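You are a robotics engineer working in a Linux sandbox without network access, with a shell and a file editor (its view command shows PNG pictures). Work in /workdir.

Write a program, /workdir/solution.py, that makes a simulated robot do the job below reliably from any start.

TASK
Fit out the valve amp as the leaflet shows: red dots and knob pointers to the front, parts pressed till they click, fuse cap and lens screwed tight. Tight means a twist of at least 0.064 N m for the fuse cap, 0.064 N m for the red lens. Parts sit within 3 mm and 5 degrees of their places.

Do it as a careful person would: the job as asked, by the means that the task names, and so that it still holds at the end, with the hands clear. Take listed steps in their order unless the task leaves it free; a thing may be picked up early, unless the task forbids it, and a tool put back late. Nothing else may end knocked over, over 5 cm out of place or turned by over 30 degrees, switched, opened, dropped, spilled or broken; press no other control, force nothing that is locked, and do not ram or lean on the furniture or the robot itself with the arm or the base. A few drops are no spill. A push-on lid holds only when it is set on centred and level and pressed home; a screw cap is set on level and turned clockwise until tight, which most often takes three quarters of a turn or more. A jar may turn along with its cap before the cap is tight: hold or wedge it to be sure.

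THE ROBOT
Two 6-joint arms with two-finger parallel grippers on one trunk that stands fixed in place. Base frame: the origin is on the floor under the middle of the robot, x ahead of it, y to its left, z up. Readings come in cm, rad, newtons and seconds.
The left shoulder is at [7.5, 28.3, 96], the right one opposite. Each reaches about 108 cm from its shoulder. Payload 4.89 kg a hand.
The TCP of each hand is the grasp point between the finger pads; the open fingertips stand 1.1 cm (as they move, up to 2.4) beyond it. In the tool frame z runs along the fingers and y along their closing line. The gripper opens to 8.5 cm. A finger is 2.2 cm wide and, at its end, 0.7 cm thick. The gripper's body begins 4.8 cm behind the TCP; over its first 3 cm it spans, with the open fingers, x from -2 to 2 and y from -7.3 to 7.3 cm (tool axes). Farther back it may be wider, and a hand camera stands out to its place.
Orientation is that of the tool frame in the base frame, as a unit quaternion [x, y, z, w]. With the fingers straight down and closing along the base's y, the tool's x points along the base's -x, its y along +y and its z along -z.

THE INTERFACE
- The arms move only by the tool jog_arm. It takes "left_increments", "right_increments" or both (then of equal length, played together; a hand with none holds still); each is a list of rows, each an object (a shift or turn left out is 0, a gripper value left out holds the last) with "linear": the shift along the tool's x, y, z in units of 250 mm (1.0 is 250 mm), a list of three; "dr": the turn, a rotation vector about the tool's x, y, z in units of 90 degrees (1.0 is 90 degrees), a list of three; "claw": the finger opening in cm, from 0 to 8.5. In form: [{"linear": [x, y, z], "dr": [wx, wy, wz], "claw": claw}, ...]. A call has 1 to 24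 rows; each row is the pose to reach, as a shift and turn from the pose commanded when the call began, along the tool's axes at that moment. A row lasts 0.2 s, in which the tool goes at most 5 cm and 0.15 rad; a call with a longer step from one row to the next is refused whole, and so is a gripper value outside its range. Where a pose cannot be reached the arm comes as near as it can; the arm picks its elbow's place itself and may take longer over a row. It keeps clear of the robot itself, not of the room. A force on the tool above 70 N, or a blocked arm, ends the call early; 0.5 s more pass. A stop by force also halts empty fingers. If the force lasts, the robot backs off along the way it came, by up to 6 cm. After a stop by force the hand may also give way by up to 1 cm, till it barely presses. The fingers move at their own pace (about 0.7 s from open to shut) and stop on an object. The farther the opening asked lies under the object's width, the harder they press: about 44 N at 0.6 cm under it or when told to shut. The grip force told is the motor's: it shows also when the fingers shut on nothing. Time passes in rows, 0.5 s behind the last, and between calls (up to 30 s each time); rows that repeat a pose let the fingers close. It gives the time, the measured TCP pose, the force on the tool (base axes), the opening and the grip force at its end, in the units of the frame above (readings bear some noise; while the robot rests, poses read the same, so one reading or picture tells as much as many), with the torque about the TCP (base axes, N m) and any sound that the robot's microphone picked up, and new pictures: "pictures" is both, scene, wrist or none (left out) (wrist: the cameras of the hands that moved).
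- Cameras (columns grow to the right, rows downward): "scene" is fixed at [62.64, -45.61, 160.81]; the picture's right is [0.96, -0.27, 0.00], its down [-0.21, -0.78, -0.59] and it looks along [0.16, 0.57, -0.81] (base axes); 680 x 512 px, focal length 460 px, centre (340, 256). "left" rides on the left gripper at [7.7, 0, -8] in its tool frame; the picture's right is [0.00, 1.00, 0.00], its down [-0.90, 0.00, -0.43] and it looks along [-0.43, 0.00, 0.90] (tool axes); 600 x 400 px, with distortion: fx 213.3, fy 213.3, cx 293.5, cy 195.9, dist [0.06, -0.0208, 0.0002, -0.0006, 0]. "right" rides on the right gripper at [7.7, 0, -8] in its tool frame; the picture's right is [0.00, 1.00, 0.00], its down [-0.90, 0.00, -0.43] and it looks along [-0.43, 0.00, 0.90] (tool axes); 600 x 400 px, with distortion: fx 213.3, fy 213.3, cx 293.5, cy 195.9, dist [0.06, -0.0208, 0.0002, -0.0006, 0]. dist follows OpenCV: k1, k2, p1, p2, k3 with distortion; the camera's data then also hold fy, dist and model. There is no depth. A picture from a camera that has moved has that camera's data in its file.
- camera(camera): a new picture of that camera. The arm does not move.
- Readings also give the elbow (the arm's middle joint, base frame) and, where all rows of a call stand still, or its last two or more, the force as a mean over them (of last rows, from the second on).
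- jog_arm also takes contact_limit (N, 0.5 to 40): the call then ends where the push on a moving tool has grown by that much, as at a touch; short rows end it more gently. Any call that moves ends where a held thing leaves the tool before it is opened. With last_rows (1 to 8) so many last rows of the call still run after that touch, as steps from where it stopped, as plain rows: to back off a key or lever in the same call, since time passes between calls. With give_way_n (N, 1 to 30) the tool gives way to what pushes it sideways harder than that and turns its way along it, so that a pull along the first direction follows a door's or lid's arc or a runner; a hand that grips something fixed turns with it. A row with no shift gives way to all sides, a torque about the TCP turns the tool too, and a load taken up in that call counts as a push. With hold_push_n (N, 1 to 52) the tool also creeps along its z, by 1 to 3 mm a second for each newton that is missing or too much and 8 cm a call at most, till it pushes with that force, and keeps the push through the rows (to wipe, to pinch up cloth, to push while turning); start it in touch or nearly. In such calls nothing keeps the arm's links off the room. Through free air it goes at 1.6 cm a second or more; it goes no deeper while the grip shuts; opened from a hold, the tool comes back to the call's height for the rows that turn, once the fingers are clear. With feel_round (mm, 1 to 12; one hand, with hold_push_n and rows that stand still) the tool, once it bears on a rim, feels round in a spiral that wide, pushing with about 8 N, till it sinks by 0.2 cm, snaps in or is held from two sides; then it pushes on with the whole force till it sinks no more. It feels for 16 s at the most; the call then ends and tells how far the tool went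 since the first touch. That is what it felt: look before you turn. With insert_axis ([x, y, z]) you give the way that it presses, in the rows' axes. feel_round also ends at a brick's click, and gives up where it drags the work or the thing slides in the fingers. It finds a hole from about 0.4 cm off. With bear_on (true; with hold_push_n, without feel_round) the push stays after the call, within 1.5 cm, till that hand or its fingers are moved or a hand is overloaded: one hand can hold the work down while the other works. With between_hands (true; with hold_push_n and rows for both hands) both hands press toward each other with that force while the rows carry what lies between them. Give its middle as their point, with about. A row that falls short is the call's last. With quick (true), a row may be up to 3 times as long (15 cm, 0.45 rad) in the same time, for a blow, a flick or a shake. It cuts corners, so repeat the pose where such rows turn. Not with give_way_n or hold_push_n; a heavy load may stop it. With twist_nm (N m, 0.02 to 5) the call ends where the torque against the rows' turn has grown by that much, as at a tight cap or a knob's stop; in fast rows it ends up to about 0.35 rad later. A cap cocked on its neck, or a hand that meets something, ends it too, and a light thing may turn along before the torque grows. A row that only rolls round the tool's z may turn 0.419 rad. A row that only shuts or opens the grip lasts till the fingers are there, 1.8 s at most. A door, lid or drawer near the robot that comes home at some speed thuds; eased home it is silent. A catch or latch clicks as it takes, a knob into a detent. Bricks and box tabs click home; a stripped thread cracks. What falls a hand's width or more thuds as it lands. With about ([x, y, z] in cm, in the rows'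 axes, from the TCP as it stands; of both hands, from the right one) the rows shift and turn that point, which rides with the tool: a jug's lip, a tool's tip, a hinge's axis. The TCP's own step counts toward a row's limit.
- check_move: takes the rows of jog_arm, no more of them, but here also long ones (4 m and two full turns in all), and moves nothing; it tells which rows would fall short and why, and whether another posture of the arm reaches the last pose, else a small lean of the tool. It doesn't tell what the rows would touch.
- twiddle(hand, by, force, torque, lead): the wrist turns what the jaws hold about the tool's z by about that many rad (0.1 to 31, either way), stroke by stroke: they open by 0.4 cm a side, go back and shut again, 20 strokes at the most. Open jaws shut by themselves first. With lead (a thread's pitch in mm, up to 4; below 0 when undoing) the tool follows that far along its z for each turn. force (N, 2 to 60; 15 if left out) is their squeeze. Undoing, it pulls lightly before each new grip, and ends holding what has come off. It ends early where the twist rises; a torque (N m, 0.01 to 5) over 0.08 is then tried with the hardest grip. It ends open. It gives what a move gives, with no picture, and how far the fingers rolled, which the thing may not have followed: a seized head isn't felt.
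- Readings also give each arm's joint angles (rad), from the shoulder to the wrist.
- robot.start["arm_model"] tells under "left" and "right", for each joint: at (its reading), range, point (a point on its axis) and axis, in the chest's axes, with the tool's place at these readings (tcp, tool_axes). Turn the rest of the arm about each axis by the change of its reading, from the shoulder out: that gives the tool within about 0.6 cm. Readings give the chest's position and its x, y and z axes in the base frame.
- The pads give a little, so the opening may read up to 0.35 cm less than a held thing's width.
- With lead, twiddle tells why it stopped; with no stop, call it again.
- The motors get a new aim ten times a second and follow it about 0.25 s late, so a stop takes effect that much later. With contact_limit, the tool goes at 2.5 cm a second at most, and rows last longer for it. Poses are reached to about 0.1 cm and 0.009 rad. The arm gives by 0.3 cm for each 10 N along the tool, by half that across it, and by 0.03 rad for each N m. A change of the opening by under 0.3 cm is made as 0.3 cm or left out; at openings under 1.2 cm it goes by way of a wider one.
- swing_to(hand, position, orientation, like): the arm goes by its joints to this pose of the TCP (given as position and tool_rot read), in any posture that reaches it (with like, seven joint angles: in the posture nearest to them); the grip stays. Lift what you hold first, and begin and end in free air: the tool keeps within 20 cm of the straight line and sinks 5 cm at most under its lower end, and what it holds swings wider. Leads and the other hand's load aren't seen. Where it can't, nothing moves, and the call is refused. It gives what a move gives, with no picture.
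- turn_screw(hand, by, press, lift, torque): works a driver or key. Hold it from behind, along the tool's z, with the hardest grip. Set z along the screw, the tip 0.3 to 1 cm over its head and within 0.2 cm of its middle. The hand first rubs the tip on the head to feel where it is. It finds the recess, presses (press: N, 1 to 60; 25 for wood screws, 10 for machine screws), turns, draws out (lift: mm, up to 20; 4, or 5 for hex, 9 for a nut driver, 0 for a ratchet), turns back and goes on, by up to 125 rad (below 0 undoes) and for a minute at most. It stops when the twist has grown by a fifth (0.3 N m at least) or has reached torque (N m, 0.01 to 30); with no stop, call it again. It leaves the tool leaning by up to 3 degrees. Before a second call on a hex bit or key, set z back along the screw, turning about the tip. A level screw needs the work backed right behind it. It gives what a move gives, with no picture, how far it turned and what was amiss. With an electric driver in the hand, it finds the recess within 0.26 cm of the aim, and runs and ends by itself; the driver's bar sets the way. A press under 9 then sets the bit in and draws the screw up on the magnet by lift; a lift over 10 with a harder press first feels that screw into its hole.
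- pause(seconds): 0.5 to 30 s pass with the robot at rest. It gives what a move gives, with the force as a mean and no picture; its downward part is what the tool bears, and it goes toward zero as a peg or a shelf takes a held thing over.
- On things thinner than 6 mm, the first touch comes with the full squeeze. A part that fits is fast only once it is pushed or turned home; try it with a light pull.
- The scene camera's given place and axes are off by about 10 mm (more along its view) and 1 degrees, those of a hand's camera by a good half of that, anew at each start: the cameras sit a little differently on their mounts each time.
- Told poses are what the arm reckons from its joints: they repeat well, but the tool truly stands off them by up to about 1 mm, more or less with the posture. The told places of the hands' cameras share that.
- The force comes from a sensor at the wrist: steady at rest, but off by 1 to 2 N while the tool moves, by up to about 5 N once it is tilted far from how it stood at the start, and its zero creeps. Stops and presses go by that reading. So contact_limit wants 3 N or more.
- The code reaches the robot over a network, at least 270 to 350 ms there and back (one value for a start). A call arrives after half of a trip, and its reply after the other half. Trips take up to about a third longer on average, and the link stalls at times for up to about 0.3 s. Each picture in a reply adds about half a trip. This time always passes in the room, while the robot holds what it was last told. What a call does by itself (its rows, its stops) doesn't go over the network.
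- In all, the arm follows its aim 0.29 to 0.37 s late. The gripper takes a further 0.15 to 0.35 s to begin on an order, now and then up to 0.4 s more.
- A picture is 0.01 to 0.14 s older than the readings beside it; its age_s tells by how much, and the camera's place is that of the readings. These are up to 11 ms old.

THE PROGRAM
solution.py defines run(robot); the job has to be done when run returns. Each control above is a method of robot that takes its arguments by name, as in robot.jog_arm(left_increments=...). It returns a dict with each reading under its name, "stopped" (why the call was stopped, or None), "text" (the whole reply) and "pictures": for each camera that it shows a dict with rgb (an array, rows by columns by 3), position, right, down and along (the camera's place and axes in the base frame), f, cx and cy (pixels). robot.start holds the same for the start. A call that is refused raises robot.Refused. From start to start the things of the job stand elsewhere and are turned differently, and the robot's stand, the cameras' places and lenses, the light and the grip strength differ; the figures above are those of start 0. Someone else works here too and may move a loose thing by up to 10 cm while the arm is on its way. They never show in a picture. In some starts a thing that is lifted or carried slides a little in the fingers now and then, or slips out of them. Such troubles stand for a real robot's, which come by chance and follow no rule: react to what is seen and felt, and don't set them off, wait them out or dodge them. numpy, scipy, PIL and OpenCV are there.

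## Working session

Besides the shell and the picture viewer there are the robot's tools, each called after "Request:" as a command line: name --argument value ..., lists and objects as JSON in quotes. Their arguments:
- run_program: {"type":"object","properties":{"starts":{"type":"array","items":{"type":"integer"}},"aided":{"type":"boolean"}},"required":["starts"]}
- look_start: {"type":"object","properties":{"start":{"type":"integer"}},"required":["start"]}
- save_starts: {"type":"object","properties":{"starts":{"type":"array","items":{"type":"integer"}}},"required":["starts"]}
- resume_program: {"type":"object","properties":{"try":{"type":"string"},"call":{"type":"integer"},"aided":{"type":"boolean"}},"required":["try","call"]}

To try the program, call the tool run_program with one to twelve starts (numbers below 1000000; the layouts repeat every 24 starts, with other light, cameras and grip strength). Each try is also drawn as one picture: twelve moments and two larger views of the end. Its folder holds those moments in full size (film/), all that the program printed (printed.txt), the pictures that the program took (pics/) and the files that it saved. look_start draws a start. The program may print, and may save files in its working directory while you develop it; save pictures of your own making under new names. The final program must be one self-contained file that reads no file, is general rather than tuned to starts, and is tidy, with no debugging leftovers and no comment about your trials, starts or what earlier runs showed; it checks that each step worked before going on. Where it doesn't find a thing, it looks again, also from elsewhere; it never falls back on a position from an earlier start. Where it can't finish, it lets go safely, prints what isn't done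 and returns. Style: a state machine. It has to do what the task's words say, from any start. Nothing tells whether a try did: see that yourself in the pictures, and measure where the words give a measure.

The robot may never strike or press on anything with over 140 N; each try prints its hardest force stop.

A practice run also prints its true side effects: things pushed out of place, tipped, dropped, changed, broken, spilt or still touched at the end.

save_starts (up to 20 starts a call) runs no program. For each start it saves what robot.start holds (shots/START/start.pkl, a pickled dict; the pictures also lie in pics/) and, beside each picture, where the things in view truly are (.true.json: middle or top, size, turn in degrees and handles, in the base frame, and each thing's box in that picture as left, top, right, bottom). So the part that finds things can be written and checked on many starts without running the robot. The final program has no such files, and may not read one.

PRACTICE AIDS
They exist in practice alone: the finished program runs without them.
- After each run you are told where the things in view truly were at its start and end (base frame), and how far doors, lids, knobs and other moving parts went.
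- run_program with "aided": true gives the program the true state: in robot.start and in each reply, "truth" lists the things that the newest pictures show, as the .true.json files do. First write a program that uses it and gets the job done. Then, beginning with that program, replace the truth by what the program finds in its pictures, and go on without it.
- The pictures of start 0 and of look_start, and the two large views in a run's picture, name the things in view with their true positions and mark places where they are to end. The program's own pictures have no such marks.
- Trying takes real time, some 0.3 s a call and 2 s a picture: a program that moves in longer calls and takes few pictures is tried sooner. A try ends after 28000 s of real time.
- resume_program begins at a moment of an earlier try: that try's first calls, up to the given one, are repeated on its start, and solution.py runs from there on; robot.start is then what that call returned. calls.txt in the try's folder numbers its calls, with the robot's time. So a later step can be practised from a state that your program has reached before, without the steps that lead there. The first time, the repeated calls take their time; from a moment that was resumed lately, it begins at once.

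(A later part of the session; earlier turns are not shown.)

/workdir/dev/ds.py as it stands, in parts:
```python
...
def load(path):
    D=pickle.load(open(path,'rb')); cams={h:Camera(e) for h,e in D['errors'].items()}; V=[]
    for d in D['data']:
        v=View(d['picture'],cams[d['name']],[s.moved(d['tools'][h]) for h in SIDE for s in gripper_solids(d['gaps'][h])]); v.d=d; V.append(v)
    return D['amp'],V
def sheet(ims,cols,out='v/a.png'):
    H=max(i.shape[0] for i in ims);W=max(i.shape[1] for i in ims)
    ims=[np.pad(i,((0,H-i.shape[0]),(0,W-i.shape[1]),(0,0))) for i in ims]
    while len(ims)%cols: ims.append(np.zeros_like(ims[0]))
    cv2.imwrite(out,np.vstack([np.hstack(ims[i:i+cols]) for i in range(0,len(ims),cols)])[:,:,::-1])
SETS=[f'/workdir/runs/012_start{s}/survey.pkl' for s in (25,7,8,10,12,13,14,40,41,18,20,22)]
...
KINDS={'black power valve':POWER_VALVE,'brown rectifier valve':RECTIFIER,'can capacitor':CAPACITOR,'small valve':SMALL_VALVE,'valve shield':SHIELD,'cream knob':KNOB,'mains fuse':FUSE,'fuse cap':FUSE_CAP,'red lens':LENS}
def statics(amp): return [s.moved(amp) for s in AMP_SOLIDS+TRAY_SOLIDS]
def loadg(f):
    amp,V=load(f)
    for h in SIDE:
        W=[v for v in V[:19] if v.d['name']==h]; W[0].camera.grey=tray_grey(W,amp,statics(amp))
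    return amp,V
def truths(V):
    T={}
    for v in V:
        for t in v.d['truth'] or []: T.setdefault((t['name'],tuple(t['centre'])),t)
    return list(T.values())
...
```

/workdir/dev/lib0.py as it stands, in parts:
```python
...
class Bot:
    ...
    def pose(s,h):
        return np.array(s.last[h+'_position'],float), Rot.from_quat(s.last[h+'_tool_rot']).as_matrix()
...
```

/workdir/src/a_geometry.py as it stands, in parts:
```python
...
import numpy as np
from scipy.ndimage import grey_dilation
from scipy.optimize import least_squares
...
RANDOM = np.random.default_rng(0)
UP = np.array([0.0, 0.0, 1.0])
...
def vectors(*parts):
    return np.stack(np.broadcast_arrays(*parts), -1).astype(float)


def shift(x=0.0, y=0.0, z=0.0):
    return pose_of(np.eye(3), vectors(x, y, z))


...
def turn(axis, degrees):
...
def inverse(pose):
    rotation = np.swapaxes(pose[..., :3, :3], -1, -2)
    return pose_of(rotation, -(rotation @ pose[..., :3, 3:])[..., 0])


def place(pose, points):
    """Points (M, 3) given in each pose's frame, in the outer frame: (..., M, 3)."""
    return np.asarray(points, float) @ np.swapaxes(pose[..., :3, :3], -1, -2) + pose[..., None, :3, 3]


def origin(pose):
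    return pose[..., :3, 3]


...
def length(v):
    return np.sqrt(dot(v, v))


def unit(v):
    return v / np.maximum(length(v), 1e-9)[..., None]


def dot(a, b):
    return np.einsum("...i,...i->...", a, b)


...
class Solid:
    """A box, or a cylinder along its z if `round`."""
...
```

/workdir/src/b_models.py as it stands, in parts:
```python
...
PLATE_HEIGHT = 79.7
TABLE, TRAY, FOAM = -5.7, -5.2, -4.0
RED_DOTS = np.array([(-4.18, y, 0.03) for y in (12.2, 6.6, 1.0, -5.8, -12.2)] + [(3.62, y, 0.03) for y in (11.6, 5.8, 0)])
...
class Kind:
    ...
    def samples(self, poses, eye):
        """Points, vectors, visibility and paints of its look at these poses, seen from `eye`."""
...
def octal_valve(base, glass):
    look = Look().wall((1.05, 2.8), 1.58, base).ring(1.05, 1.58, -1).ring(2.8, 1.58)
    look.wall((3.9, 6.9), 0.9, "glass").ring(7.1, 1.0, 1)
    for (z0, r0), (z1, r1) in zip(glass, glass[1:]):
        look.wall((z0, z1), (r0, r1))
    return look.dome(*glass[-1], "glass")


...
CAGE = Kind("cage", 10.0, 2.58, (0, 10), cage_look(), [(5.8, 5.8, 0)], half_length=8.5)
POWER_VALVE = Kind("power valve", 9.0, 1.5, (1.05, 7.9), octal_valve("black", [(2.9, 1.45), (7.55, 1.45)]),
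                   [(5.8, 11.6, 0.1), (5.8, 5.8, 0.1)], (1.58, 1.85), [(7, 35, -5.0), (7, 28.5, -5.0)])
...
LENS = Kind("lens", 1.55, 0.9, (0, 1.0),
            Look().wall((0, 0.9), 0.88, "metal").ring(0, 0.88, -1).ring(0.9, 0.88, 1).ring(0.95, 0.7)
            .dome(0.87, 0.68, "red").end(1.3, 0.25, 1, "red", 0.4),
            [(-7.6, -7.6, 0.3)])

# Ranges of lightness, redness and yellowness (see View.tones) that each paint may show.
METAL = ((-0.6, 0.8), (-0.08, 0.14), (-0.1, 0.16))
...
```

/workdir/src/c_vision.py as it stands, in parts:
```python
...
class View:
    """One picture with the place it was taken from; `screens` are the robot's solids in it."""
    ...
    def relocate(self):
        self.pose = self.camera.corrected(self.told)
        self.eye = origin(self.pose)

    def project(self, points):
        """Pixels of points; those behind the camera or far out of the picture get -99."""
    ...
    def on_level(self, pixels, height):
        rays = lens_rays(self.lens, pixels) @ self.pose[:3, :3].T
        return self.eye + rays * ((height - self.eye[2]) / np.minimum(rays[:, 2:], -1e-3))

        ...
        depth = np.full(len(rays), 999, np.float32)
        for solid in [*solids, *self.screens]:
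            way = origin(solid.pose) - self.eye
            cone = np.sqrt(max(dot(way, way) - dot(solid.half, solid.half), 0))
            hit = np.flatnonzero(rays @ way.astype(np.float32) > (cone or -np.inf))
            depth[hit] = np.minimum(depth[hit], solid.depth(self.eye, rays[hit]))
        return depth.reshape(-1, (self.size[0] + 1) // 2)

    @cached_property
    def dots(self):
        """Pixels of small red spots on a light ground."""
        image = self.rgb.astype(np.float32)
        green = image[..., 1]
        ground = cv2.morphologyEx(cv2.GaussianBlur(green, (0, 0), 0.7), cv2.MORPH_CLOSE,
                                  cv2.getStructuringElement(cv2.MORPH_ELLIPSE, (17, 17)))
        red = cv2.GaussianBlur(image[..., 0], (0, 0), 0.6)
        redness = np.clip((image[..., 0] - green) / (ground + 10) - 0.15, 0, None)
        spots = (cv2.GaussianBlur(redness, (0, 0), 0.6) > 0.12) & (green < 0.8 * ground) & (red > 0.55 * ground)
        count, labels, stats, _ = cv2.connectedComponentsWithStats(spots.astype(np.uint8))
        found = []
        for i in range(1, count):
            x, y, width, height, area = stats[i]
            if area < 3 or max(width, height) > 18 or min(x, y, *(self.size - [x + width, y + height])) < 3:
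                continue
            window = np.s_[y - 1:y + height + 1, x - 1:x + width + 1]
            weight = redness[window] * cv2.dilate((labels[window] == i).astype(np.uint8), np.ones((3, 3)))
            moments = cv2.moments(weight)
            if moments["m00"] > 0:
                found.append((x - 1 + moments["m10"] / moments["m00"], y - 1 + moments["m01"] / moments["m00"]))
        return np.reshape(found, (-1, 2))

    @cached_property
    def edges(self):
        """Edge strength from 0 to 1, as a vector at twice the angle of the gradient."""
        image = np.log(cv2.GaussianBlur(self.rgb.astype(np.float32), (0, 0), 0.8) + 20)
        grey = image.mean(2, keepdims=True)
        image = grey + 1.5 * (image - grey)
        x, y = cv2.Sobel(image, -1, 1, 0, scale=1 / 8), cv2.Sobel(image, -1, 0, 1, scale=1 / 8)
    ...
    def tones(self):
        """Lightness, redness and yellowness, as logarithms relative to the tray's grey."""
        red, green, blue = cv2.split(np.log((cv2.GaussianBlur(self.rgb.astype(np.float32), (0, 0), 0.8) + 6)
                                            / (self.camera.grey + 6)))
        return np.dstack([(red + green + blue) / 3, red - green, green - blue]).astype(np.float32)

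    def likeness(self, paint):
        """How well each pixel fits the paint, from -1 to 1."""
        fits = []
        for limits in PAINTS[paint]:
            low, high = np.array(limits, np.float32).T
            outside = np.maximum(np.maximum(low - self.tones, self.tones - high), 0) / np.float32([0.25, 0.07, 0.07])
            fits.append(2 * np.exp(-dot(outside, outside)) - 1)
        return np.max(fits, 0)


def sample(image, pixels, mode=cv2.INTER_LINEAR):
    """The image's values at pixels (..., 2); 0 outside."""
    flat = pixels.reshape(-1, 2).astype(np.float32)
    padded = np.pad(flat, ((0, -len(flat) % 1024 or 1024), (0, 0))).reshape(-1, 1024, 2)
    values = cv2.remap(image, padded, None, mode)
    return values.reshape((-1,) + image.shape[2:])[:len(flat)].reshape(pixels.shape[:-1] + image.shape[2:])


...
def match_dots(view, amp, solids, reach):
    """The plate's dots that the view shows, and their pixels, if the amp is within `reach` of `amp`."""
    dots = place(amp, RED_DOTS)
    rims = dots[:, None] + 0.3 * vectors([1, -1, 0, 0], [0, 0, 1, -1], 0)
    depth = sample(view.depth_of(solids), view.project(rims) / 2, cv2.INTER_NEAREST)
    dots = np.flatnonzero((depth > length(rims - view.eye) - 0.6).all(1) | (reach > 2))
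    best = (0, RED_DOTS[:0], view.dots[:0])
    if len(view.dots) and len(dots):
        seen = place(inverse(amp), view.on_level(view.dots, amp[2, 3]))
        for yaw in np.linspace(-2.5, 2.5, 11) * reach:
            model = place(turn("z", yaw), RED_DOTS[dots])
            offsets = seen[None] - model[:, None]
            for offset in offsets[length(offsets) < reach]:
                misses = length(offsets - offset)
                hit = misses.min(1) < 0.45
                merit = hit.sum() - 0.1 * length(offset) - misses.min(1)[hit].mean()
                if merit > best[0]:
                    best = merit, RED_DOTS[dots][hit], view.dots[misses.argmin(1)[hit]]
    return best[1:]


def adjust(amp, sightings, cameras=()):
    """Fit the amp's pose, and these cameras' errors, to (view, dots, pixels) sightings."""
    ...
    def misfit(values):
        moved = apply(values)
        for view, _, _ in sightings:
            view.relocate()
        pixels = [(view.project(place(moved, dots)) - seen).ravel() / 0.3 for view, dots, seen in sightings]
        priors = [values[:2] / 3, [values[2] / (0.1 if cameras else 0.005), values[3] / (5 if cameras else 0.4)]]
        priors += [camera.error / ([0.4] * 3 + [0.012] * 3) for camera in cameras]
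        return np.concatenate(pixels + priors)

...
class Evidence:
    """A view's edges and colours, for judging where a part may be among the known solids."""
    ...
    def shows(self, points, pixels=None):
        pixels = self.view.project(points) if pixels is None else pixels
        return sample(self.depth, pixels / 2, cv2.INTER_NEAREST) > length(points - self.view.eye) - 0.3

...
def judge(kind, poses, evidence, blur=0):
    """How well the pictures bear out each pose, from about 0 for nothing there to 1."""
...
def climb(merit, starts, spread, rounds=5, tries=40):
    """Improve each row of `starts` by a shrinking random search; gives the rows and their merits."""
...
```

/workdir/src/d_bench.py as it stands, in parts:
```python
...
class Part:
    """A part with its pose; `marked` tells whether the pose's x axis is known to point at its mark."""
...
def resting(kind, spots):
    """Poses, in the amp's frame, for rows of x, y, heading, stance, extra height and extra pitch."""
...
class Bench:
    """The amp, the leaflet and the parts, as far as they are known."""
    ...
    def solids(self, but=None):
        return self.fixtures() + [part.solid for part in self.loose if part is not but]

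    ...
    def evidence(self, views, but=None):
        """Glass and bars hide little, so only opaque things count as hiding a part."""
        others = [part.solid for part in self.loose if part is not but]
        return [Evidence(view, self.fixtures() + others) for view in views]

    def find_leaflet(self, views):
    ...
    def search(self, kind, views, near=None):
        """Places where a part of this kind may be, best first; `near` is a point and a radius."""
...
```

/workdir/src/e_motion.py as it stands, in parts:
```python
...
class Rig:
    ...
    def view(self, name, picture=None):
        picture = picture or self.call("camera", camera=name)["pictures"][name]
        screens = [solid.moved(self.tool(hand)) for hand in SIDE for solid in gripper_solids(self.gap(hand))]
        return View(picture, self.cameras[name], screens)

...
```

View /workdir/v/a.png

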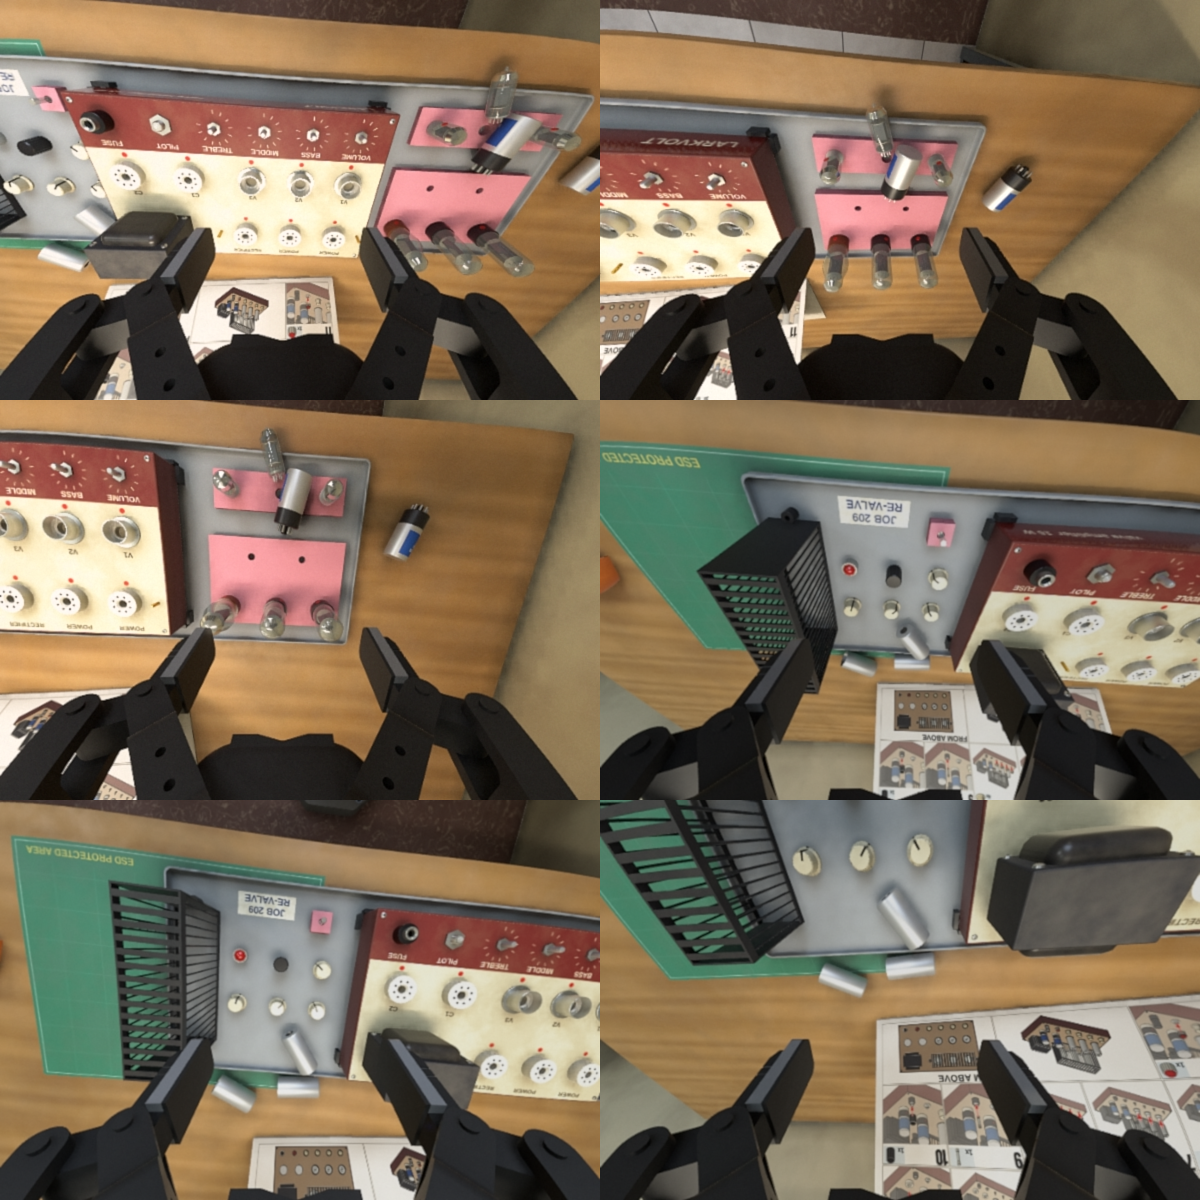

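```bash
cd /workdir && cat > dev/gt.py <<'E'
exec(open('dev/ds.py').read())
from multiprocessing import Pool
def job(f):
    amp,V=loadg(f); b=Bench(); b.amp=amp; S=[v for v in V if 'target' not in v.d]
    b.find_leaflet(S); cage=b.search(CAGE,S,(place(amp,[(0,-36,0)])[0],1.5))[0]; b.loose=[cage]
    out=[('cage',cage.pose,cage.merit,0,0)]
    T=truths(V)
    for t in T:
        kind=KINDS[t['name']]; c=np.array(t['centre']); l=place(inverse(amp),[c])[0]
        W=[v for v in V if any(x['name']==t['name'] and x['centre']==t['centre'] for x in v.d['truth'] or [])]
        W=sorted(W,key=lambda v:length(v.eye-c))[:7]; ev=b.evidence(W)
        if t['tilt']>20: sp=vectors(l[0],l[1],np.arange(0,360,10),LYING,0,0)
        else: sp=vectors(l[0],l[1],[0],UPRIGHT,0,0)
        P=resting(kind,sp); sp[:,4]=l[2]-place(P,[kind.height/2*UP])[:,0,2]
        m=judge(kind,amp@resting(kind,sp),ev,1.5); sp=sp[np.argsort(-m)[:4]]
        ly=t['tilt']>20
        sp,m=climb(lambda r:judge(kind,amp@resting(kind,r),ev,0),sp,[.05,.05,4*ly,0,.05,4*ly],5,40)
        P=amp@resting(kind,sp)[m.argmax()]
        out.append((t['name'],P,m.max(),t['tilt'],c))
    return f,(b.leaflet and (b.leaflet.pose,b.leaflet.half),out)
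with Pool(2) as p: G=dict(p.map(job,SETS))
pickle.dump(G,open('dev/gt.pkl','wb'))
for f,(l,o) in G.items(): print(f[-18:-11],l is not None,' '.join('%s%s%.2f'%(n.split()[-1][:3],'~' if t>20 else '',m) for n,P,m,t,c in sorted(o,key=lambda x:x[0])))
E
time OMP_NUM_THREADS=1 python dev/gt.py; cat > /tmp/v.py <<'E'
exec(open('dev/ds.py').read())
ims=[]
for s in range(24):
    f=glob.glob(f'shots/{s}/pics/*scene.png') or glob.glob(f'shots/{s+24}/pics/*scene.png')
    if f: ims.append(cv2.resize(cv2.imread(f[0])[:,:,::-1],(226,170),interpolation=cv2.INTER_AREA))
sheet(ims,6)
E
python /tmp/v.py
```

```text
start25 True val0.44 val0.39 val0.46 cag0.64 cap~0.53 cap~0.54 kno0.64 kno0.57 kno0.58 kno0.59 cap0.64 fus0.34 val0.48 val~0.43 val0.48 shi~0.53 shi~0.55 shi~0.64
_start7 True val0.44 val0.38 val0.48 cag0.63 cap~0.55 cap~0.48 kno0.56 kno0.58 kno0.49 kno0.57 cap0.64 fus0.28 val0.50 val0.49 val~0.45 shi~0.50 shi~0.47 shi~0.55
_start8 True val0.37 val0.38 val0.45 cag0.62 cap~0.53 cap~0.49 kno0.63 kno0.62 kno0.59 kno0.63 cap0.65 fus0.36 val0.39 val0.42 val0.42 shi~0.52 shi~0.49 shi~0.51
start10 True val0.42 val0.40 val0.48 cag0.62 cap~0.52 cap0.36 kno0.61 kno0.57 kno0.53 kno0.58 kno0.47 cap0.52 fus0.35 val0.48 val0.49 val0.51 shi~0.56 shi~0.60 shi~0.56
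start12 True val0.40 val0.34 val0.44 cag0.48 cap~0.58 cap0.38 kno0.53 kno0.55 kno0.57 kno0.56 cap0.44 fus0.30 val0.42 val0.47 val0.44 shi~0.45 shi~0.54 shi~0.47
start13 True val0.39 val0.35 val0.44 cag0.62 cap~0.47 cap~0.52 kno0.58 kno0.59 kno0.55 kno0.58 cap0.66 fus0.37 val0.37 val0.49 val0.47 shi~0.53 shi~0.62 shi~0.61
start14 True val0.44 val0.40 val0.46 cag0.65 cap~0.50 cap~0.51 kno0.63 kno0.60 kno0.53 kno0.63 cap0.49 fus0.36 val0.49 val0.46 val0.45 shi~0.56 shi~0.57 shi~0.65
start40 True val0.42 val0.39 val0.41 cag0.59 cap~0.46 cap~0.54 kno0.58 kno0.55 kno0.49 kno0.57 cap0.59 fus0.38 len0.00 val0.52 val0.45 val0.48 shi~0.54 shi~0.54 shi~0.47
start41 True val0.44 val0.41 val0.47 cag0.64 cap~0.35 cap~0.54 cap~0.45 kno0.56 kno0.63 kno0.58 kno0.62 cap0.69 fus0.41 val0.47 val0.47 val0.47 shi~0.59 shi~0.51 shi0.44
start18 True val0.04 val0.01 val0.02 cag0.61 cap~0.05 cap~0.09 kno0.55 kno0.58 kno0.55 kno0.59 cap0.52 fus0.36 val0.03 val-0.07 val-0.03 shi~0.53 shi~0.58 shi~0.52
start20 True val0.38 val0.37 val0.49 cag0.61 cap~0.55 cap~0.47 kno0.55 kno0.51 kno0.44 kno0.53 cap0.66 fus0.34 val0.45 val0.44 val0.42 shi~0.51 shi~0.51 shi~0.54
start22 True val0.37 val0.36 val0.44 cag0.65 cap~0.50 cap~0.48 kno0.65 kno0.64 kno0.61 kno0.65 cap~0.72 fus0.34 len0.00 val0.43 val0.41 val0.44 shi~0.52 shi~0.59 shi~0.51
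real	0m45.251s
user	1m27.505s
sys	0m1.309s
```

View /workdir/v/a.png

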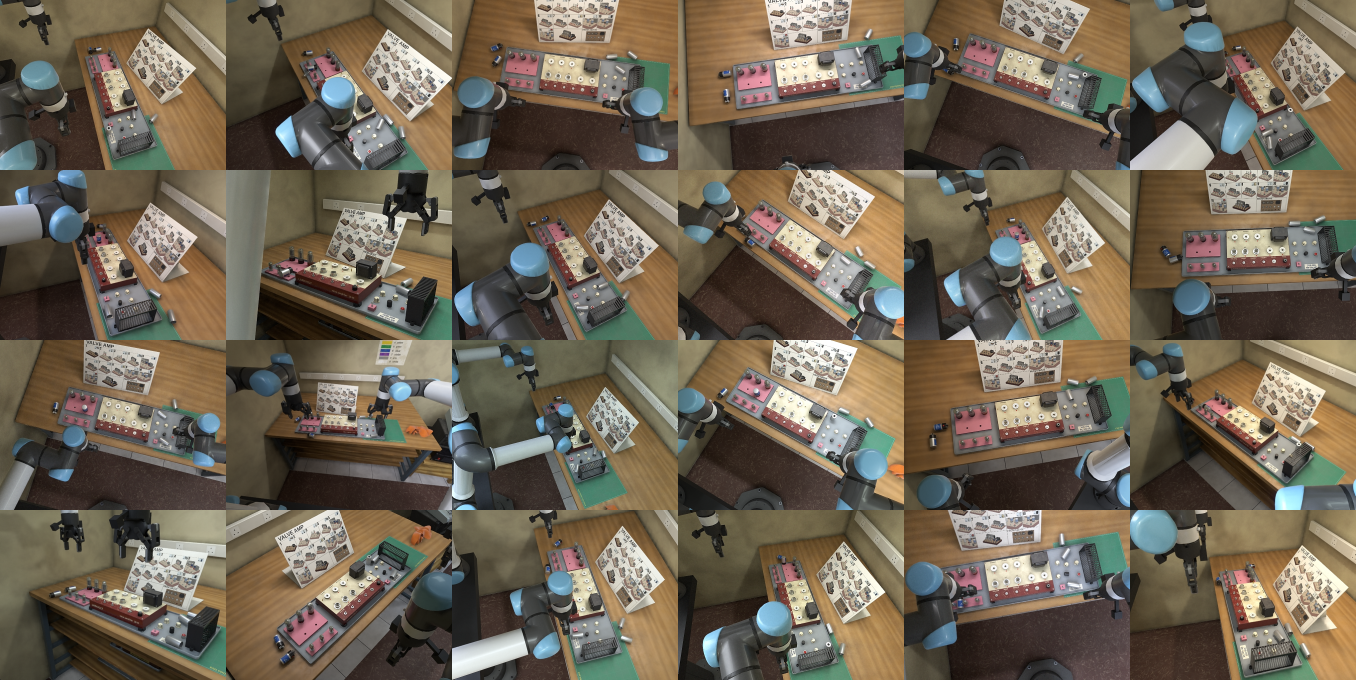

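```bash
cd /workdir && cat > /tmp/v.py <<'E'
exec(open('dev/ds.py').read())
np.set_printoptions(precision=3,suppress=True,linewidth=170)
amp,V=loadg(SETS[9]); print(origin(amp))
for v in V[:16]: print(v.d['name'],len(v.dots),len(match_dots(v,amp,statics(amp),.6)[0]),len(match_dots(v,amp,statics(amp),1.9)[0]),end=' | ')
print(V[0].camera.error,V[10].camera.error,V[0].camera.grey,V[10].camera.grey)
ims=[]
for v in [v for v in V if v.d['name']=='left'][:4]:
    im=v.rgb.copy()
    for p in v.project(place(amp,RED_DOTS)): cv2.circle(im,tuple(p.astype(int)),4,(0,255,0))
    for p in v.dots: cv2.circle(im,tuple(p.astype(int)),7,(0,0,255))
    ims.append(im)
sheet(ims,2)
amp,V=loadg(SETS[11]); print([(t,place(inverse(amp),[t['centre']])) for t in truths(V) if 'lens' in t['name']])
E
python /tmp/v.py; cat runs/012_start18/printed.txt
```

```text
[76.483  8.333 79.531]
left 62 3 4 | left 54 0 3 | left 56 0 3 | left 55 0 2 | left 85 2 2 | left 179 0 0 | left 88 0 0 | left 36 0 1 | right 51 7 7 | right 66 7 7 | right 36 8 8 | right 40 5 5 | right 39 7 7 | right 5 1 1 | right 8 2 2 | right 35 1 1 | [ 2.457  1.303  1.408 -0.009 -0.062 -0.003] [ 0.538  0.46  -0.327 -0.002 -0.001 -0.001] [100.  94.  97.] [129. 131. 134.]
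[({'name': 'red lens', 'centre': [73.0, -22.1, 75.3], 'size': [1.8, 1.8, 1.6], 'yaw': -90.0, 'tilt': 0, 'foot_top_z': [74.5, 76.1]}, array([[ -3.451, -30.578,  -4.43 ]]))]
amp [76.48  8.33 79.53] -0.08 37 0.2 t 82.3
42 t 211.7
```

View /workdir/v/a.png

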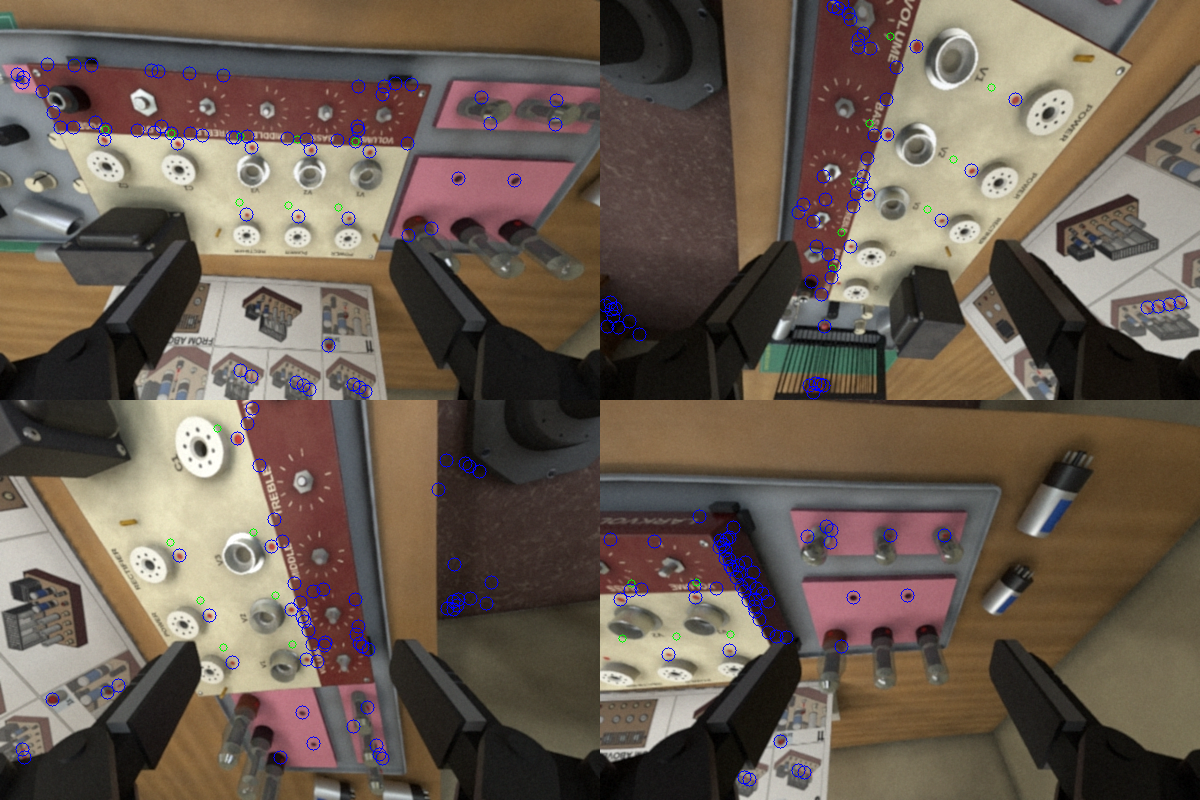

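```bash
cd /workdir && python - <<'E'
import re
s=open('src/c_vision.py').read()
a=s.index("    @cached_property\n    def dots"); b=s.index("    @cached_property\n    def edges")
s=s[:a]+'''    @cached_property
    def dots(self):
        """Pixels of small, bright red spots on a light ground."""
        red, green, blue = cv2.split(cv2.GaussianBlur(self.rgb.astype(np.float32), (0, 0), 0.6))
        ground = cv2.morphologyEx(green, cv2.MORPH_CLOSE, cv2.getStructuringElement(cv2.MORPH_ELLIPSE, (17, 17)))
        redness = np.clip((red - green) / (ground + 10) - 0.15, 0, None)
        light = (green > 0.75 * ground) & (red < 1.25 * green) & (ground > 70)
        spots = (redness > 0.12) & (green < 0.8 * ground) & (red > 0.65 * ground)
        count, labels, stats, _ = cv2.connectedComponentsWithStats(spots.astype(np.uint8))
        found = []
        for i in range(1, count):
            x, y, width, height, area = stats[i]
            if area < 3 or max(width, height) > 18 or min(x, y, *(self.size - [x + width, y + height])) < 4:
                continue
            window = np.s_[y - 3:y + height + 3, x - 3:x + width + 3]
            away = cv2.distanceTransform((labels[window] != i).astype(np.uint8), cv2.DIST_L2, 3)
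            if light[window][(away > 1.5) & (away < 3)].mean() > 0.6 and redness[window][away == 0].max() > 0.2:
                moments = cv2.moments(redness[window] * (away < 1.5))
                found.append((x - 3 + moments["m10"] / moments["m00"], y - 3 + moments["m01"] / moments["m00"]))
        return np.reshape(found, (-1, 2))

'''+s[b:]
open('src/c_vision.py','w').write(s)
E
cat > /tmp/v.py <<'E'
exec(open('dev/ds.py').read())
for f in SETS:
    amp,V=load(f); tp=fp=n=0; E=[]
    for v in V:
        P=place(amp,RED_DOTS); px=v.project(P); vis=Evidence(v,statics(amp)).shows(P+[0,0,.02])&(length(P-v.eye)<35)
        n+=vis.sum()
        if len(v.dots):
            d=length(px[:,None]-v.dots[None]); tp+=((d.min(1)<2.5)&vis).sum(); E+=list(d.min(1)[d.min(1)<2.5])
            l=place(inverse(amp),v.on_level(v.dots,amp[2,3])); fp+=((d.min(0)>2.5)&(abs(l[:,0])<14)&(abs(l[:,1])<20)).sum()
    print(f[-18:-11],n,tp,fp,np.median(E).round(2))
E
python /tmp/v.py
```

```text
start25 79 64 2 0.32
_start7 95 70 0 0.4
_start8 76 60 4 0.18
start10 91 63 1 0.17
start12 87 65 6 0.5
start13 83 80 2 0.22
start14 77 63 0 0.37
start40 74 55 1 0.2
start41 80 60 1 0.22
start18 69 35 37 0.23
start20 68 67 2 0.19
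start22 93 72 1 0.29
```

```bash
cd /workdir && cat > dev/recal.py <<'E'
exec(open('dev/ds.py').read())
np.set_printoptions(precision=2,suppress=True,linewidth=170)
for f in SETS+[f'/workdir/runs/011_start{s}/survey.pkl' for s in (1,16,17)]:
    amp,V=load(f); cams={v.d['name']:v.camera for v in V}
    for c in cams.values(): c.error=np.zeros(6)
    for v in V: v.relocate()
    S=[v for v in V if 'target' not in v.d]; a=amp@shift(1,1,0); a[2,3]=PLATE_HEIGHT
    for reach,least in ((3,5),(.6,3)):
        sight=[(v,*match_dots(v,a,statics(a),reach)) for v in S]; sight=[s for s in sight if len(s[1])>=least]
        a=adjust(a,sight,list(cams.values()))
        for v in V: v.relocate()
    e=np.concatenate([length(v.project(place(a,d))-p) for v,d,p in sight])
    print(f[-18:-11],origin(a),origin(a)-origin(amp),len(e),np.median(e).round(2),e.max().round(1))
    D=pickle.load(open(f,'rb')); D['amp']=a; D['errors']={h:c.error for h,c in cams.items()}; pickle.dump(D,open(f,'wb'))
E
python dev/recal.py; python - <<'E'
s=open('/workdir/dev/gt.py').read()
s=s.replace("    T=truths(V)\n","""    T=truths(V)
    if not any('lens' in t['name'] for t in T): T.append(dict(name='red lens',centre=list(place(amp,[(-3.5,-30.6,-4.42)])[0]),tilt=0))
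""").replace("W=sorted(W,","W=sorted(V if kind is LENS else W,")
open('/workdir/dev/gt.py','w').write(s)
E
OMP_NUM_THREADS=1 python dev/gt.py | grep -o "^.......\|len.....\|val....." | tr '\n' ' '
```

```text
start25 [81.47 13.47 79.7 ] [ 0.    0.   -0.02] 55 0.22 0.7
_start7 [76.42  3.54 79.68] [0.   0.   0.01] 54 0.3 1.4
_start8 [81.5  13.47 79.66] [ 0.   -0.    0.02] 51 0.13 0.4
start10 [76.45  8.51 79.61] [ 0.   -0.01 -0.05] 31 0.12 0.2
start12 [76.49  8.43 79.81] [ 0.   -0.   -0.01] 30 0.17 0.4
start13 [81.46  8.45 79.7 ] [ 0.    0.   -0.01] 68 0.19 0.4
start14 [81.53  8.45 79.72] [ 0.06 -0.01 -0.01] 32 0.16 1.6
start40 [ 56.51 -51.52  79.7 ] [0. 0. 0.] 47 0.16 0.6
start41 [86.5  13.57 79.6 ] [ 0.    0.   -0.01] 52 0.21 0.5
start18 [76.48  8.33 79.53] [0. 0. 0.] 31 0.19 0.5
start20 [76.47  8.48 79.78] [-0.   -0.    0.06] 36 0.13 0.5
start22 [76.48  8.48 79.73] [0. 0. 0.] 50 0.22 0.8
_start1 [81.51 13.46 79.64] [ 0.  0. -0.] 52 0.11 0.3
start16 [ 56.57 -51.6   79.68] [-0.  0.  0.] 71 0.23 0.8
start17 [86.48 13.4  79.84] [-0.   -0.02  0.01] 52 0.3 1.7
start25 val0.45  val0.39  val0.46  len0.59  val0.48  val~0.42 val0.48  _start7 val0.44  val0.39  val0.49  len0.50  val0.50  val0.49  val~0.46 _start8 val0.37  val0.38  val0.45  len0.54  val0.37  val0.42  val0.42  start10 val0.42  val0.40  val0.48  len0.55  val0.48  val0.48  val0.50  start12 val0.40  val0.35  val0.45  len0.55  val0.42  val0.47  val0.44  start13 val0.39  val0.34  val0.43  len0.58  val0.37  val0.49  val0.46  start14 val0.44  val0.40  val0.45  len0.50  val0.48  val0.46  val0.44  start40 val0.42  val0.39  val0.41  len0.51  val0.52  val0.45  val0.48  start41 val0.44  val0.40  val0.47  len0.62  val0.47  val0.48  val0.47  start18 val0.06  val0.18  val0.20  len0.59  val0.18  val0.27  val0.27  start20 val0.38  val0.36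  val0.48  len0.58  val0.44  val0.43  val0.44  start22 val0.37  val0.36  val0.43  len0.59  val0.43  val0.42  val0.45  
```

```bash
cd /workdir && cat > /tmp/v.py <<'E'
exec(open('dev/ds.py').read())
np.set_printoptions(precision=2,suppress=True,linewidth=170)
for i in (3,4,6,9,10):
    amp,V=load(SETS[i]); S=[v for v in V if 'target' not in v.d]
    print(SETS[i][-18:-11],' '.join('%s%d/%d'%(v.d['name'][0],len(match_dots(v,amp,statics(amp),3)[0]),len(v.dots)) for v in S),[ (S[k].camera.error,S[k].rgb.mean().round()) for k in (0,-1)])
amp,V=load(SETS[9]); v=V[0]
for p in v.project(place(amp,RED_DOTS)).astype(int):
    w=v.rgb[p[1]-6:p[1]+7,p[0]-6:p[0]+7].reshape(-1,3).astype(int); print(w[(w[:,0]-w[:,1]).argmax()],w[w[:,1].argmax()],np.median(w,0))
E
python /tmp/v.py
```

```text
start10 l6/10 l7/10 l7/10 l2/4 l4/6 l0/0 l0/0 l3/3 r1/2 r4/5 r4/4 r3/4 r3/4 r1/1 r0/0 r0/0 [(array([-0.33,  0.02,  0.09,  0.01,  0.01, -0.  ]), np.float64(116.0)), (array([ 0.67, -0.08, -0.33, -0.  ,  0.  , -0.  ]), np.float64(112.0))]
start12 l5/7 l5/6 l6/9 l2/2 l4/4 l0/0 l0/0 l3/4 r8/14 r7/10 r8/9 r3/4 r5/6 r0/1 r1/2 r1/1 [(array([ 0.08, -0.05, -0.63,  0.  , -0.01, -0.  ]), np.float64(95.0)), (array([-0.16,  0.62,  1.58, -0.  ,  0.02,  0.01]), np.float64(89.0))]
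start14 l6/13 l6/14 l7/13 l2/4 l4/4 l0/0 l0/0 l3/4 r5/10 r7/9 r7/13 r2/3 r5/9 r0/5 r0/0 r0/0 [(array([-0.07,  0.16,  0.46,  0.  ,  0.  ,  0.  ]), np.float64(107.0)), (array([-0.12,  0.74,  1.11,  0.01, -0.01,  0.01]), np.float64(84.0))]
start18 l1/13 l1/10 l1/9 l1/5 l2/4 l0/0 l0/0 l1/4 r6/7 r7/7 r8/13 r3/5 r7/9 r1/2 r1/1 r1/1 [(array([ 0.,  0.,  0.,  0., -0.,  0.]), np.float64(100.0)), (array([ 0.53,  0.45, -0.33, -0.  , -0.  , -0.  ]), np.float64(85.0))]
start20 l8/8 l8/13 l7/9 l5/6 l6/7 l0/1 l0/0 l3/3 r8/9 r7/7 r8/11 r3/4 r3/4 r1/3 r0/0 r1/1 [(array([ 0.41,  0.16, -1.6 ,  0.01,  0.  , -0.01]), np.float64(111.0)), (array([ 0.19,  0.19, -0.72, -0.01, -0.01, -0.01]), np.float64(99.0))]
[157 109  89] [181 175 145] [150. 142. 124.]
[157  74  62] [198 193 162] [131. 122. 115.]
[163  69  57] [215 215 211] [152. 141. 127.]
[205 163 138] [219 214 182] [170. 165. 141.]
[212 204 172] [221 219 185] [202. 197. 168.]
[153  82  64] [197 190 159] [186. 177. 147.]
[161  75  59] [221 216 183] [201. 186. 157.]
[161  84  69] [209 203 169] [195. 181. 150.]
```

```bash
cd /workdir && cat > /tmp/v.py <<'E'
exec(open('dev/ds.py').read())
ims=[]
for i,k in ((9,0),(3,8),(4,0),(6,8)):
    amp,V=load(SETS[i]); v=V[k]
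    im=v.rgb.copy()
    for p in v.project(place(amp,RED_DOTS)): cv2.circle(im,tuple(p.round().astype(int)),4,(0,255,0))
    for p in v.dots: cv2.circle(im,tuple(p.round().astype(int)),7,(0,0,255))
    ims.append(im[:300])
sheet(ims,2)
E
python /tmp/v.py
```

```text
(no output)
```

View /workdir/v/a.png

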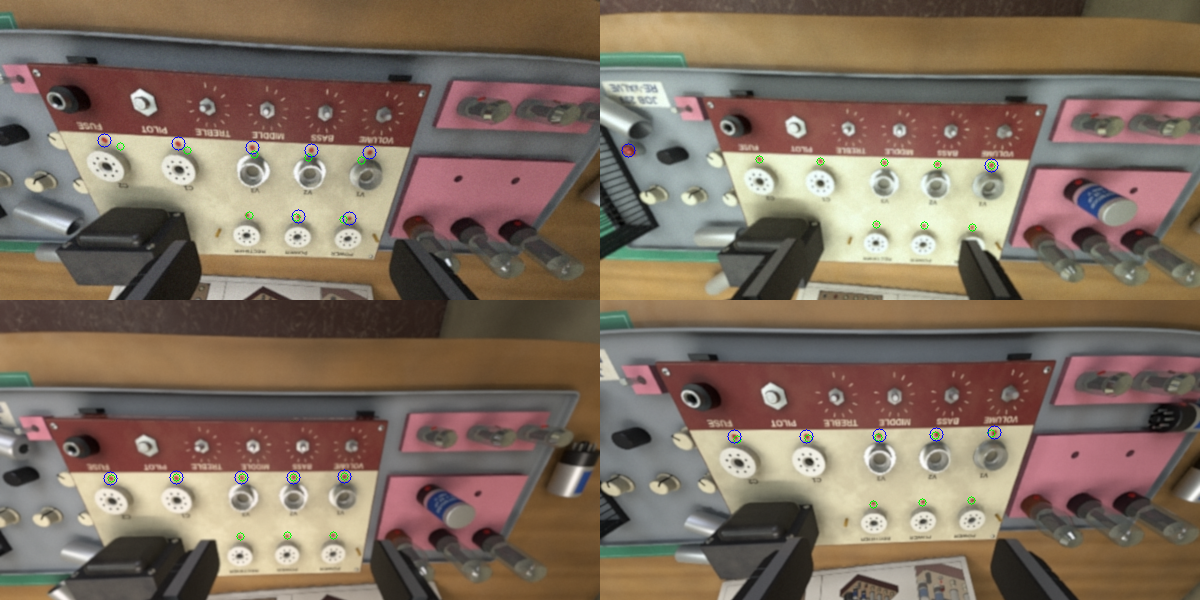

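```bash
cd /workdir && python - <<'E'
s=open('src/c_vision.py').read()
s=s.replace("redness = np.clip((red - green) / (ground + 10) - 0.15, 0, None)","redness = np.clip((red - green) / (ground + 10) - 0.1, 0, None)")
s=s.replace("spots = (redness > 0.12) & (green < 0.8 * ground)","spots = (redness > 0.08) & (green < 0.85 * ground)")
s=s.replace(" and redness[window][away == 0].max() > 0.2:",":")
a=s.index("        for yaw in np.linspace(-2.5"); b=s.index("    return best[1:]")
s=s[:a]+'''        for yaw, scale in product(np.linspace(-2.5, 2.5, 11) * reach, 1 + np.linspace(-0.04, 0.04, 7) * reach):
            model = scale * place(turn("z", yaw), RED_DOTS[dots])
            offsets = seen[None] - model[:, None]
            for offset in offsets[length(offsets) < reach]:
                misses = length(offsets - offset)
                hit = misses.min(1) < 0.45
                merit = hit.sum() - 0.1 * length(offset) - misses.min(1)[hit].mean()
                if merit > best[0]:
                    best = merit, RED_DOTS[dots][hit], view.dots[misses.argmin(1)[hit]]
'''+s[b:]
s=s.replace("camera.error / ([0.4] * 3 + [0.012] * 3)","camera.error / ([0.4, 0.4, 1.0] + [0.012] * 3)")
open('src/c_vision.py','w').write(s)
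E
sed -i 's/(3,5),(.6,3)/(3.5,5),(.6,3)/' dev/recal.py; python dev/recal.py;  OMP_NUM_THREADS=1 python dev/gt.py | grep start18
```

```text
start25 [81.47 13.47 79.72] [-0.   -0.    0.02] 72 0.25 0.8
_start7 [76.43  3.53 79.67] [ 0.01 -0.   -0.01] 77 0.27 1.7
_start8 [81.5  13.47 79.63] [-0.    0.   -0.03] 69 0.18 0.4
start10 [76.45  8.52 79.67] [-0.    0.01  0.06] 70 0.14 0.4
start12 [76.43  8.42 79.75] [-0.06 -0.01 -0.06] 67 0.36 1.4
start13 [81.46  8.45 79.7 ] [-0.   -0.    0.01] 71 0.2 0.5
start14 [81.48  8.45 79.71] [-0.06  0.01 -0.01] 69 0.31 1.2
start40 [ 56.52 -51.53  79.69] [ 0.   -0.   -0.01] 77 0.23 0.6
start41 [86.5  13.57 79.6 ] [-0. -0. -0.] 70 0.2 0.5
start18 [76.48  8.37 79.61] [-0.01  0.04  0.08] 73 0.31 1.2
start20 [76.47  8.46 79.73] [ 0.01 -0.02 -0.05] 65 0.19 0.7
start22 [76.48  8.48 79.73] [-0. -0. -0.] 71 0.24 0.7
_start1 [81.51 13.46 79.65] [-0.    0.    0.01] 69 0.12 0.4
start16 [ 56.57 -51.6   79.69] [ 0.   -0.    0.01] 87 0.19 0.9
start17 [86.48 13.4  79.84] [ 0. -0. -0.] 54 0.26 1.8
start18 True val0.42 val0.37 val0.48 cag0.62 cap~0.54 cap~0.47 kno0.60 kno0.59 kno0.56 kno0.62 cap0.56 fus0.36 len0.59 val0.46 val0.42 val0.44 shi~0.54 shi~0.60 shi~0.52
```

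```bash
cd /workdir && cat >> dev/ds.py <<'E'
KINDS['cage']=CAGE
def scene(f):
    amp,V=loadg(f); l,o=pickle.load(open('/workdir/dev/gt.pkl','rb'))[f]; b=Bench(); b.amp=amp; b.leaflet=Solid(*l)
    b.loose=[Part(KINDS[n],P,m,stance=int(t>20)) for n,P,m,t,c in o if m>.25]
    for p,x in zip(b.loose,[x for x in o if x[2]>.25]): p.true=x[4]
    return b,V
E
cat > /tmp/v.py <<'E'
exec(open('dev/ds.py').read())
np.set_printoptions(precision=2,suppress=True,linewidth=170)
from collections import defaultdict
D=defaultdict(list)
for f in SETS:
    b,V=scene(f)
    for p in b.loose:
        for v in sorted(V,key=lambda v:length(v.eye-p.middle))[:8]:
            ev=Evidence(v,b.solids(p)); pts,st,fa,pa=p.kind.samples(p.pose[None],v.eye); ok=fa[0]&ev.shows(pts[0])&(dot(unit(st[0]),unit(v.eye-pts[0]))>.4)
            t=sample(v.tones,v.project(pts[0]))
            for q in set(pa)-{'edge'}: D[p.kind.name,str(q)].append(t[ok&(pa==q)])
    for v in V[:16]:
        ev=Evidence(v,b.solids())
        for n,(xs,ys,z) in dict(tray=((-11,11),(-32,38),TRAY),wood=((-14,20),(41,55),TABLE),mat=((-10,10),(-50,-41),TABLE),foam=((-2,9),(20,37),FOAM)).items():
            P=place(b.amp,vectors(RANDOM.uniform(*xs,100),RANDOM.uniform(*ys,100),z+.05)); D['bg',n].append(sample(v.tones,v.project(P))[ev.shows(P)])
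D={k:np.concatenate(x) for k,x in D.items()}
pickle.dump(D,open('/tmp/tones.pkl','wb'))
for k,x in sorted(D.items()): print('%-12s %-6s'%k,*np.percentile(x,[3,15,50,85,97],axis=0).T)
E
python /tmp/v.py
```

```text
bg           foam   [-0.47 -0.09  0.17  0.31  0.39] [0.38 0.42 0.44 0.47 0.49] [-0.09 -0.09 -0.07 -0.06 -0.04]
bg           mat    [-0.43 -0.34 -0.24 -0.15 -0.08] [-0.54 -0.49 -0.44 -0.4  -0.37] [0.17 0.18 0.2  0.21 0.23]
bg           tray   [-0.63 -0.27  0.03  0.19  0.38] [-0.05 -0.03 -0.01  0.01  0.08] [-0.04 -0.02 -0.01  0.01  0.06]
bg           wood   [-0.76 -0.49 -0.3  -0.17 -0.07] [0.23 0.25 0.27 0.29 0.3 ] [0.35 0.41 0.45 0.49 0.52]
cage         black  [-2.15 -1.82 -1.49 -1.15 -0.6 ] [-0.12 -0.03  0.02  0.07  0.11] [-0.07 -0.04  0.01  0.07  0.12]
capacitor    black  [-1.97 -1.63 -1.25 -0.68 -0.27] [-0.01  0.03  0.09  0.27  0.52] [-0.06  0.01  0.09  0.27  0.47]
capacitor    can    [-1.11 -0.66 -0.27  0.25  0.62] [-0.52 -0.4   0.01  0.14  0.28] [-0.6  -0.54  0.03  0.16  0.4 ]
capacitor    metal  [-0.8  -0.6  -0.3   0.39  0.55] [-0.02 -0.    0.04  0.2   0.28] [-0.02  0.02  0.1   0.29  0.46]
fuse         metal  [-0.59 -0.35 -0.12  0.45  0.65] [-0.    0.02  0.03  0.17  0.28] [-0.03 -0.01  0.04  0.09  0.11]
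fuse cap     black  [-1.79 -1.56 -1.2  -0.6  -0.31] [-0.04 -0.02  0.01  0.04  0.06] [-0.07 -0.04 -0.    0.03  0.05]
knob         cream  [-0.65 -0.39 -0.02  0.41  0.54] [0.02 0.04 0.05 0.07 0.08] [0.06 0.13 0.16 0.19 0.21]
lens         metal  [-0.82 -0.63 -0.45 -0.33 -0.23] [-0.05 -0.03 -0.02 -0.01  0.  ] [-0.03 -0.01  0.01  0.04  0.05]
lens         red    [-1.1  -0.89 -0.59 -0.29 -0.06] [0.53 0.76 1.02 1.32 1.5 ] [-0.04  0.02  0.07  0.13  0.19]
power valve  black  [-1.77 -1.56 -1.35 -1.13 -0.98] [0.3  0.44 0.51 0.66 1.09] [-0.14 -0.11 -0.08 -0.04  0.03]
power valve  glass  [-0.96 -0.78 -0.54 -0.16  0.28] [-0.02  0.02  0.09  0.19  0.27] [-0.02  0.01  0.05  0.13  0.23]
rectifier    brown  [-1.51 -1.33 -1.09 -0.87 -0.72] [0.62 0.65 0.71 0.79 0.9 ] [0.01 0.07 0.12 0.18 0.22]
rectifier    glass  [-0.95 -0.78 -0.52 -0.18  0.27] [-0.02  0.01  0.06  0.17  0.27] [-0.02  0.01  0.06  0.12  0.23]
shield       metal  [-0.65 -0.32  0.01  0.29  0.5 ] [-0.13 -0.01  0.02  0.05  0.14] [-0.04 -0.01  0.04  0.09  0.2 ]
small valve  glass  [-0.95 -0.79 -0.49 -0.12  0.31] [-0.03 -0.01  0.05  0.18  0.39] [-0.    0.02  0.06  0.13  0.2 ]
```

```bash
cd /workdir && python - <<'E'
s=open('src/b_models.py').read()
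a=s.index("# Ranges of lightness")
s=s[:a]+'''# The means and spreads of each paint's lightness, redness and yellowness (see View.tones).
METAL = ((0.0, 0.02, 0.04), (0.4, 0.045, 0.055))
BLUE = ((-0.55, -0.43, -0.54), (0.3, 0.1, 0.1))
PAINTS = {
    "metal": [METAL], "blue": [BLUE], "can": [METAL, BLUE, ((-0.4, 0.15, 0.2), (0.35, 0.1, 0.14))],
    "black": [((-1.3, 0.02, 0.01), (0.45, 0.06, 0.06))],
    "base": [((-1.35, 0.5, -0.08), (0.3, 0.18, 0.06))],
    "brown": [((-1.1, 0.72, 0.12), (0.3, 0.1, 0.07))],
    "glass": [((-0.45, 0.08, 0.06), (0.35, 0.09, 0.06))],
    "cream": [((0.1, 0.05, 0.16), (0.45, 0.025, 0.035))],
    "red": [((-0.6, 1.05, 0.07), (0.35, 0.3, 0.09))],
    "paper": [((0.35, 0.04, 0.06), (0.35, 0.05, 0.06))],
}
'''
s=s.replace('octal_valve("black"','octal_valve("base"')
open('src/b_models.py','w').write(s)
s=open('src/c_vision.py').read()
a=s.index("    def likeness"); b=s.index("def sample(")
s=s[:a]+'''    @cached_property
    def commonness(self):
        """The density of each pixel's tone among those of the picture."""
        steps = np.float32([0.15, 0.03, 0.03])
        cells = tuple(np.clip(self.tones / steps + 32, 0, 63).astype(int).transpose(2, 0, 1))
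        counts = np.bincount(np.ravel_multi_index(cells, (64,) * 3).ravel(), minlength=64 ** 3).reshape((64,) * 3)
        return gaussian_filter(counts / counts.sum() / steps.prod(), 0.8)[cells].astype(np.float32)

    def likeness(self, paint):
        """How much more each pixel looks like the paint than like the picture at large, from -1 to 1."""
        offs = [((self.tones - np.float32(mean)) / np.float32(spread), np.prod(spread)) for mean, spread in PAINTS[paint]]
        density = np.mean([np.exp(-dot(off, off) / 2) / np.float32(15.75 * room) for off, room in offs], 0)
        return np.tanh(0.4 * np.log((density + 0.05) / (self.commonness + 0.5)))


'''+s[b:]
open('src/c_vision.py','w').write(s)
s=open('src/a_geometry.py').read()
s=s.replace("import grey_dilation","import gaussian_filter, grey_dilation")
open('src/a_geometry.py','w').write(s)
E
cat > /tmp/v.py <<'E'
exec(open('dev/ds.py').read())
b,V=scene(SETS[0]); ims=[]
for k,ps in ((4,('can','glass')),(12,('metal','cream'))):
    v=V[k]; ims.append(v.rgb[:280,50:500])
    for p in ps: ims.append(np.repeat((127+127*v.likeness(p)).astype(np.uint8)[:280,50:500,None],3,2))
sheet(ims,3)
E
python /tmp/v.py
```

```text
(no output)
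```

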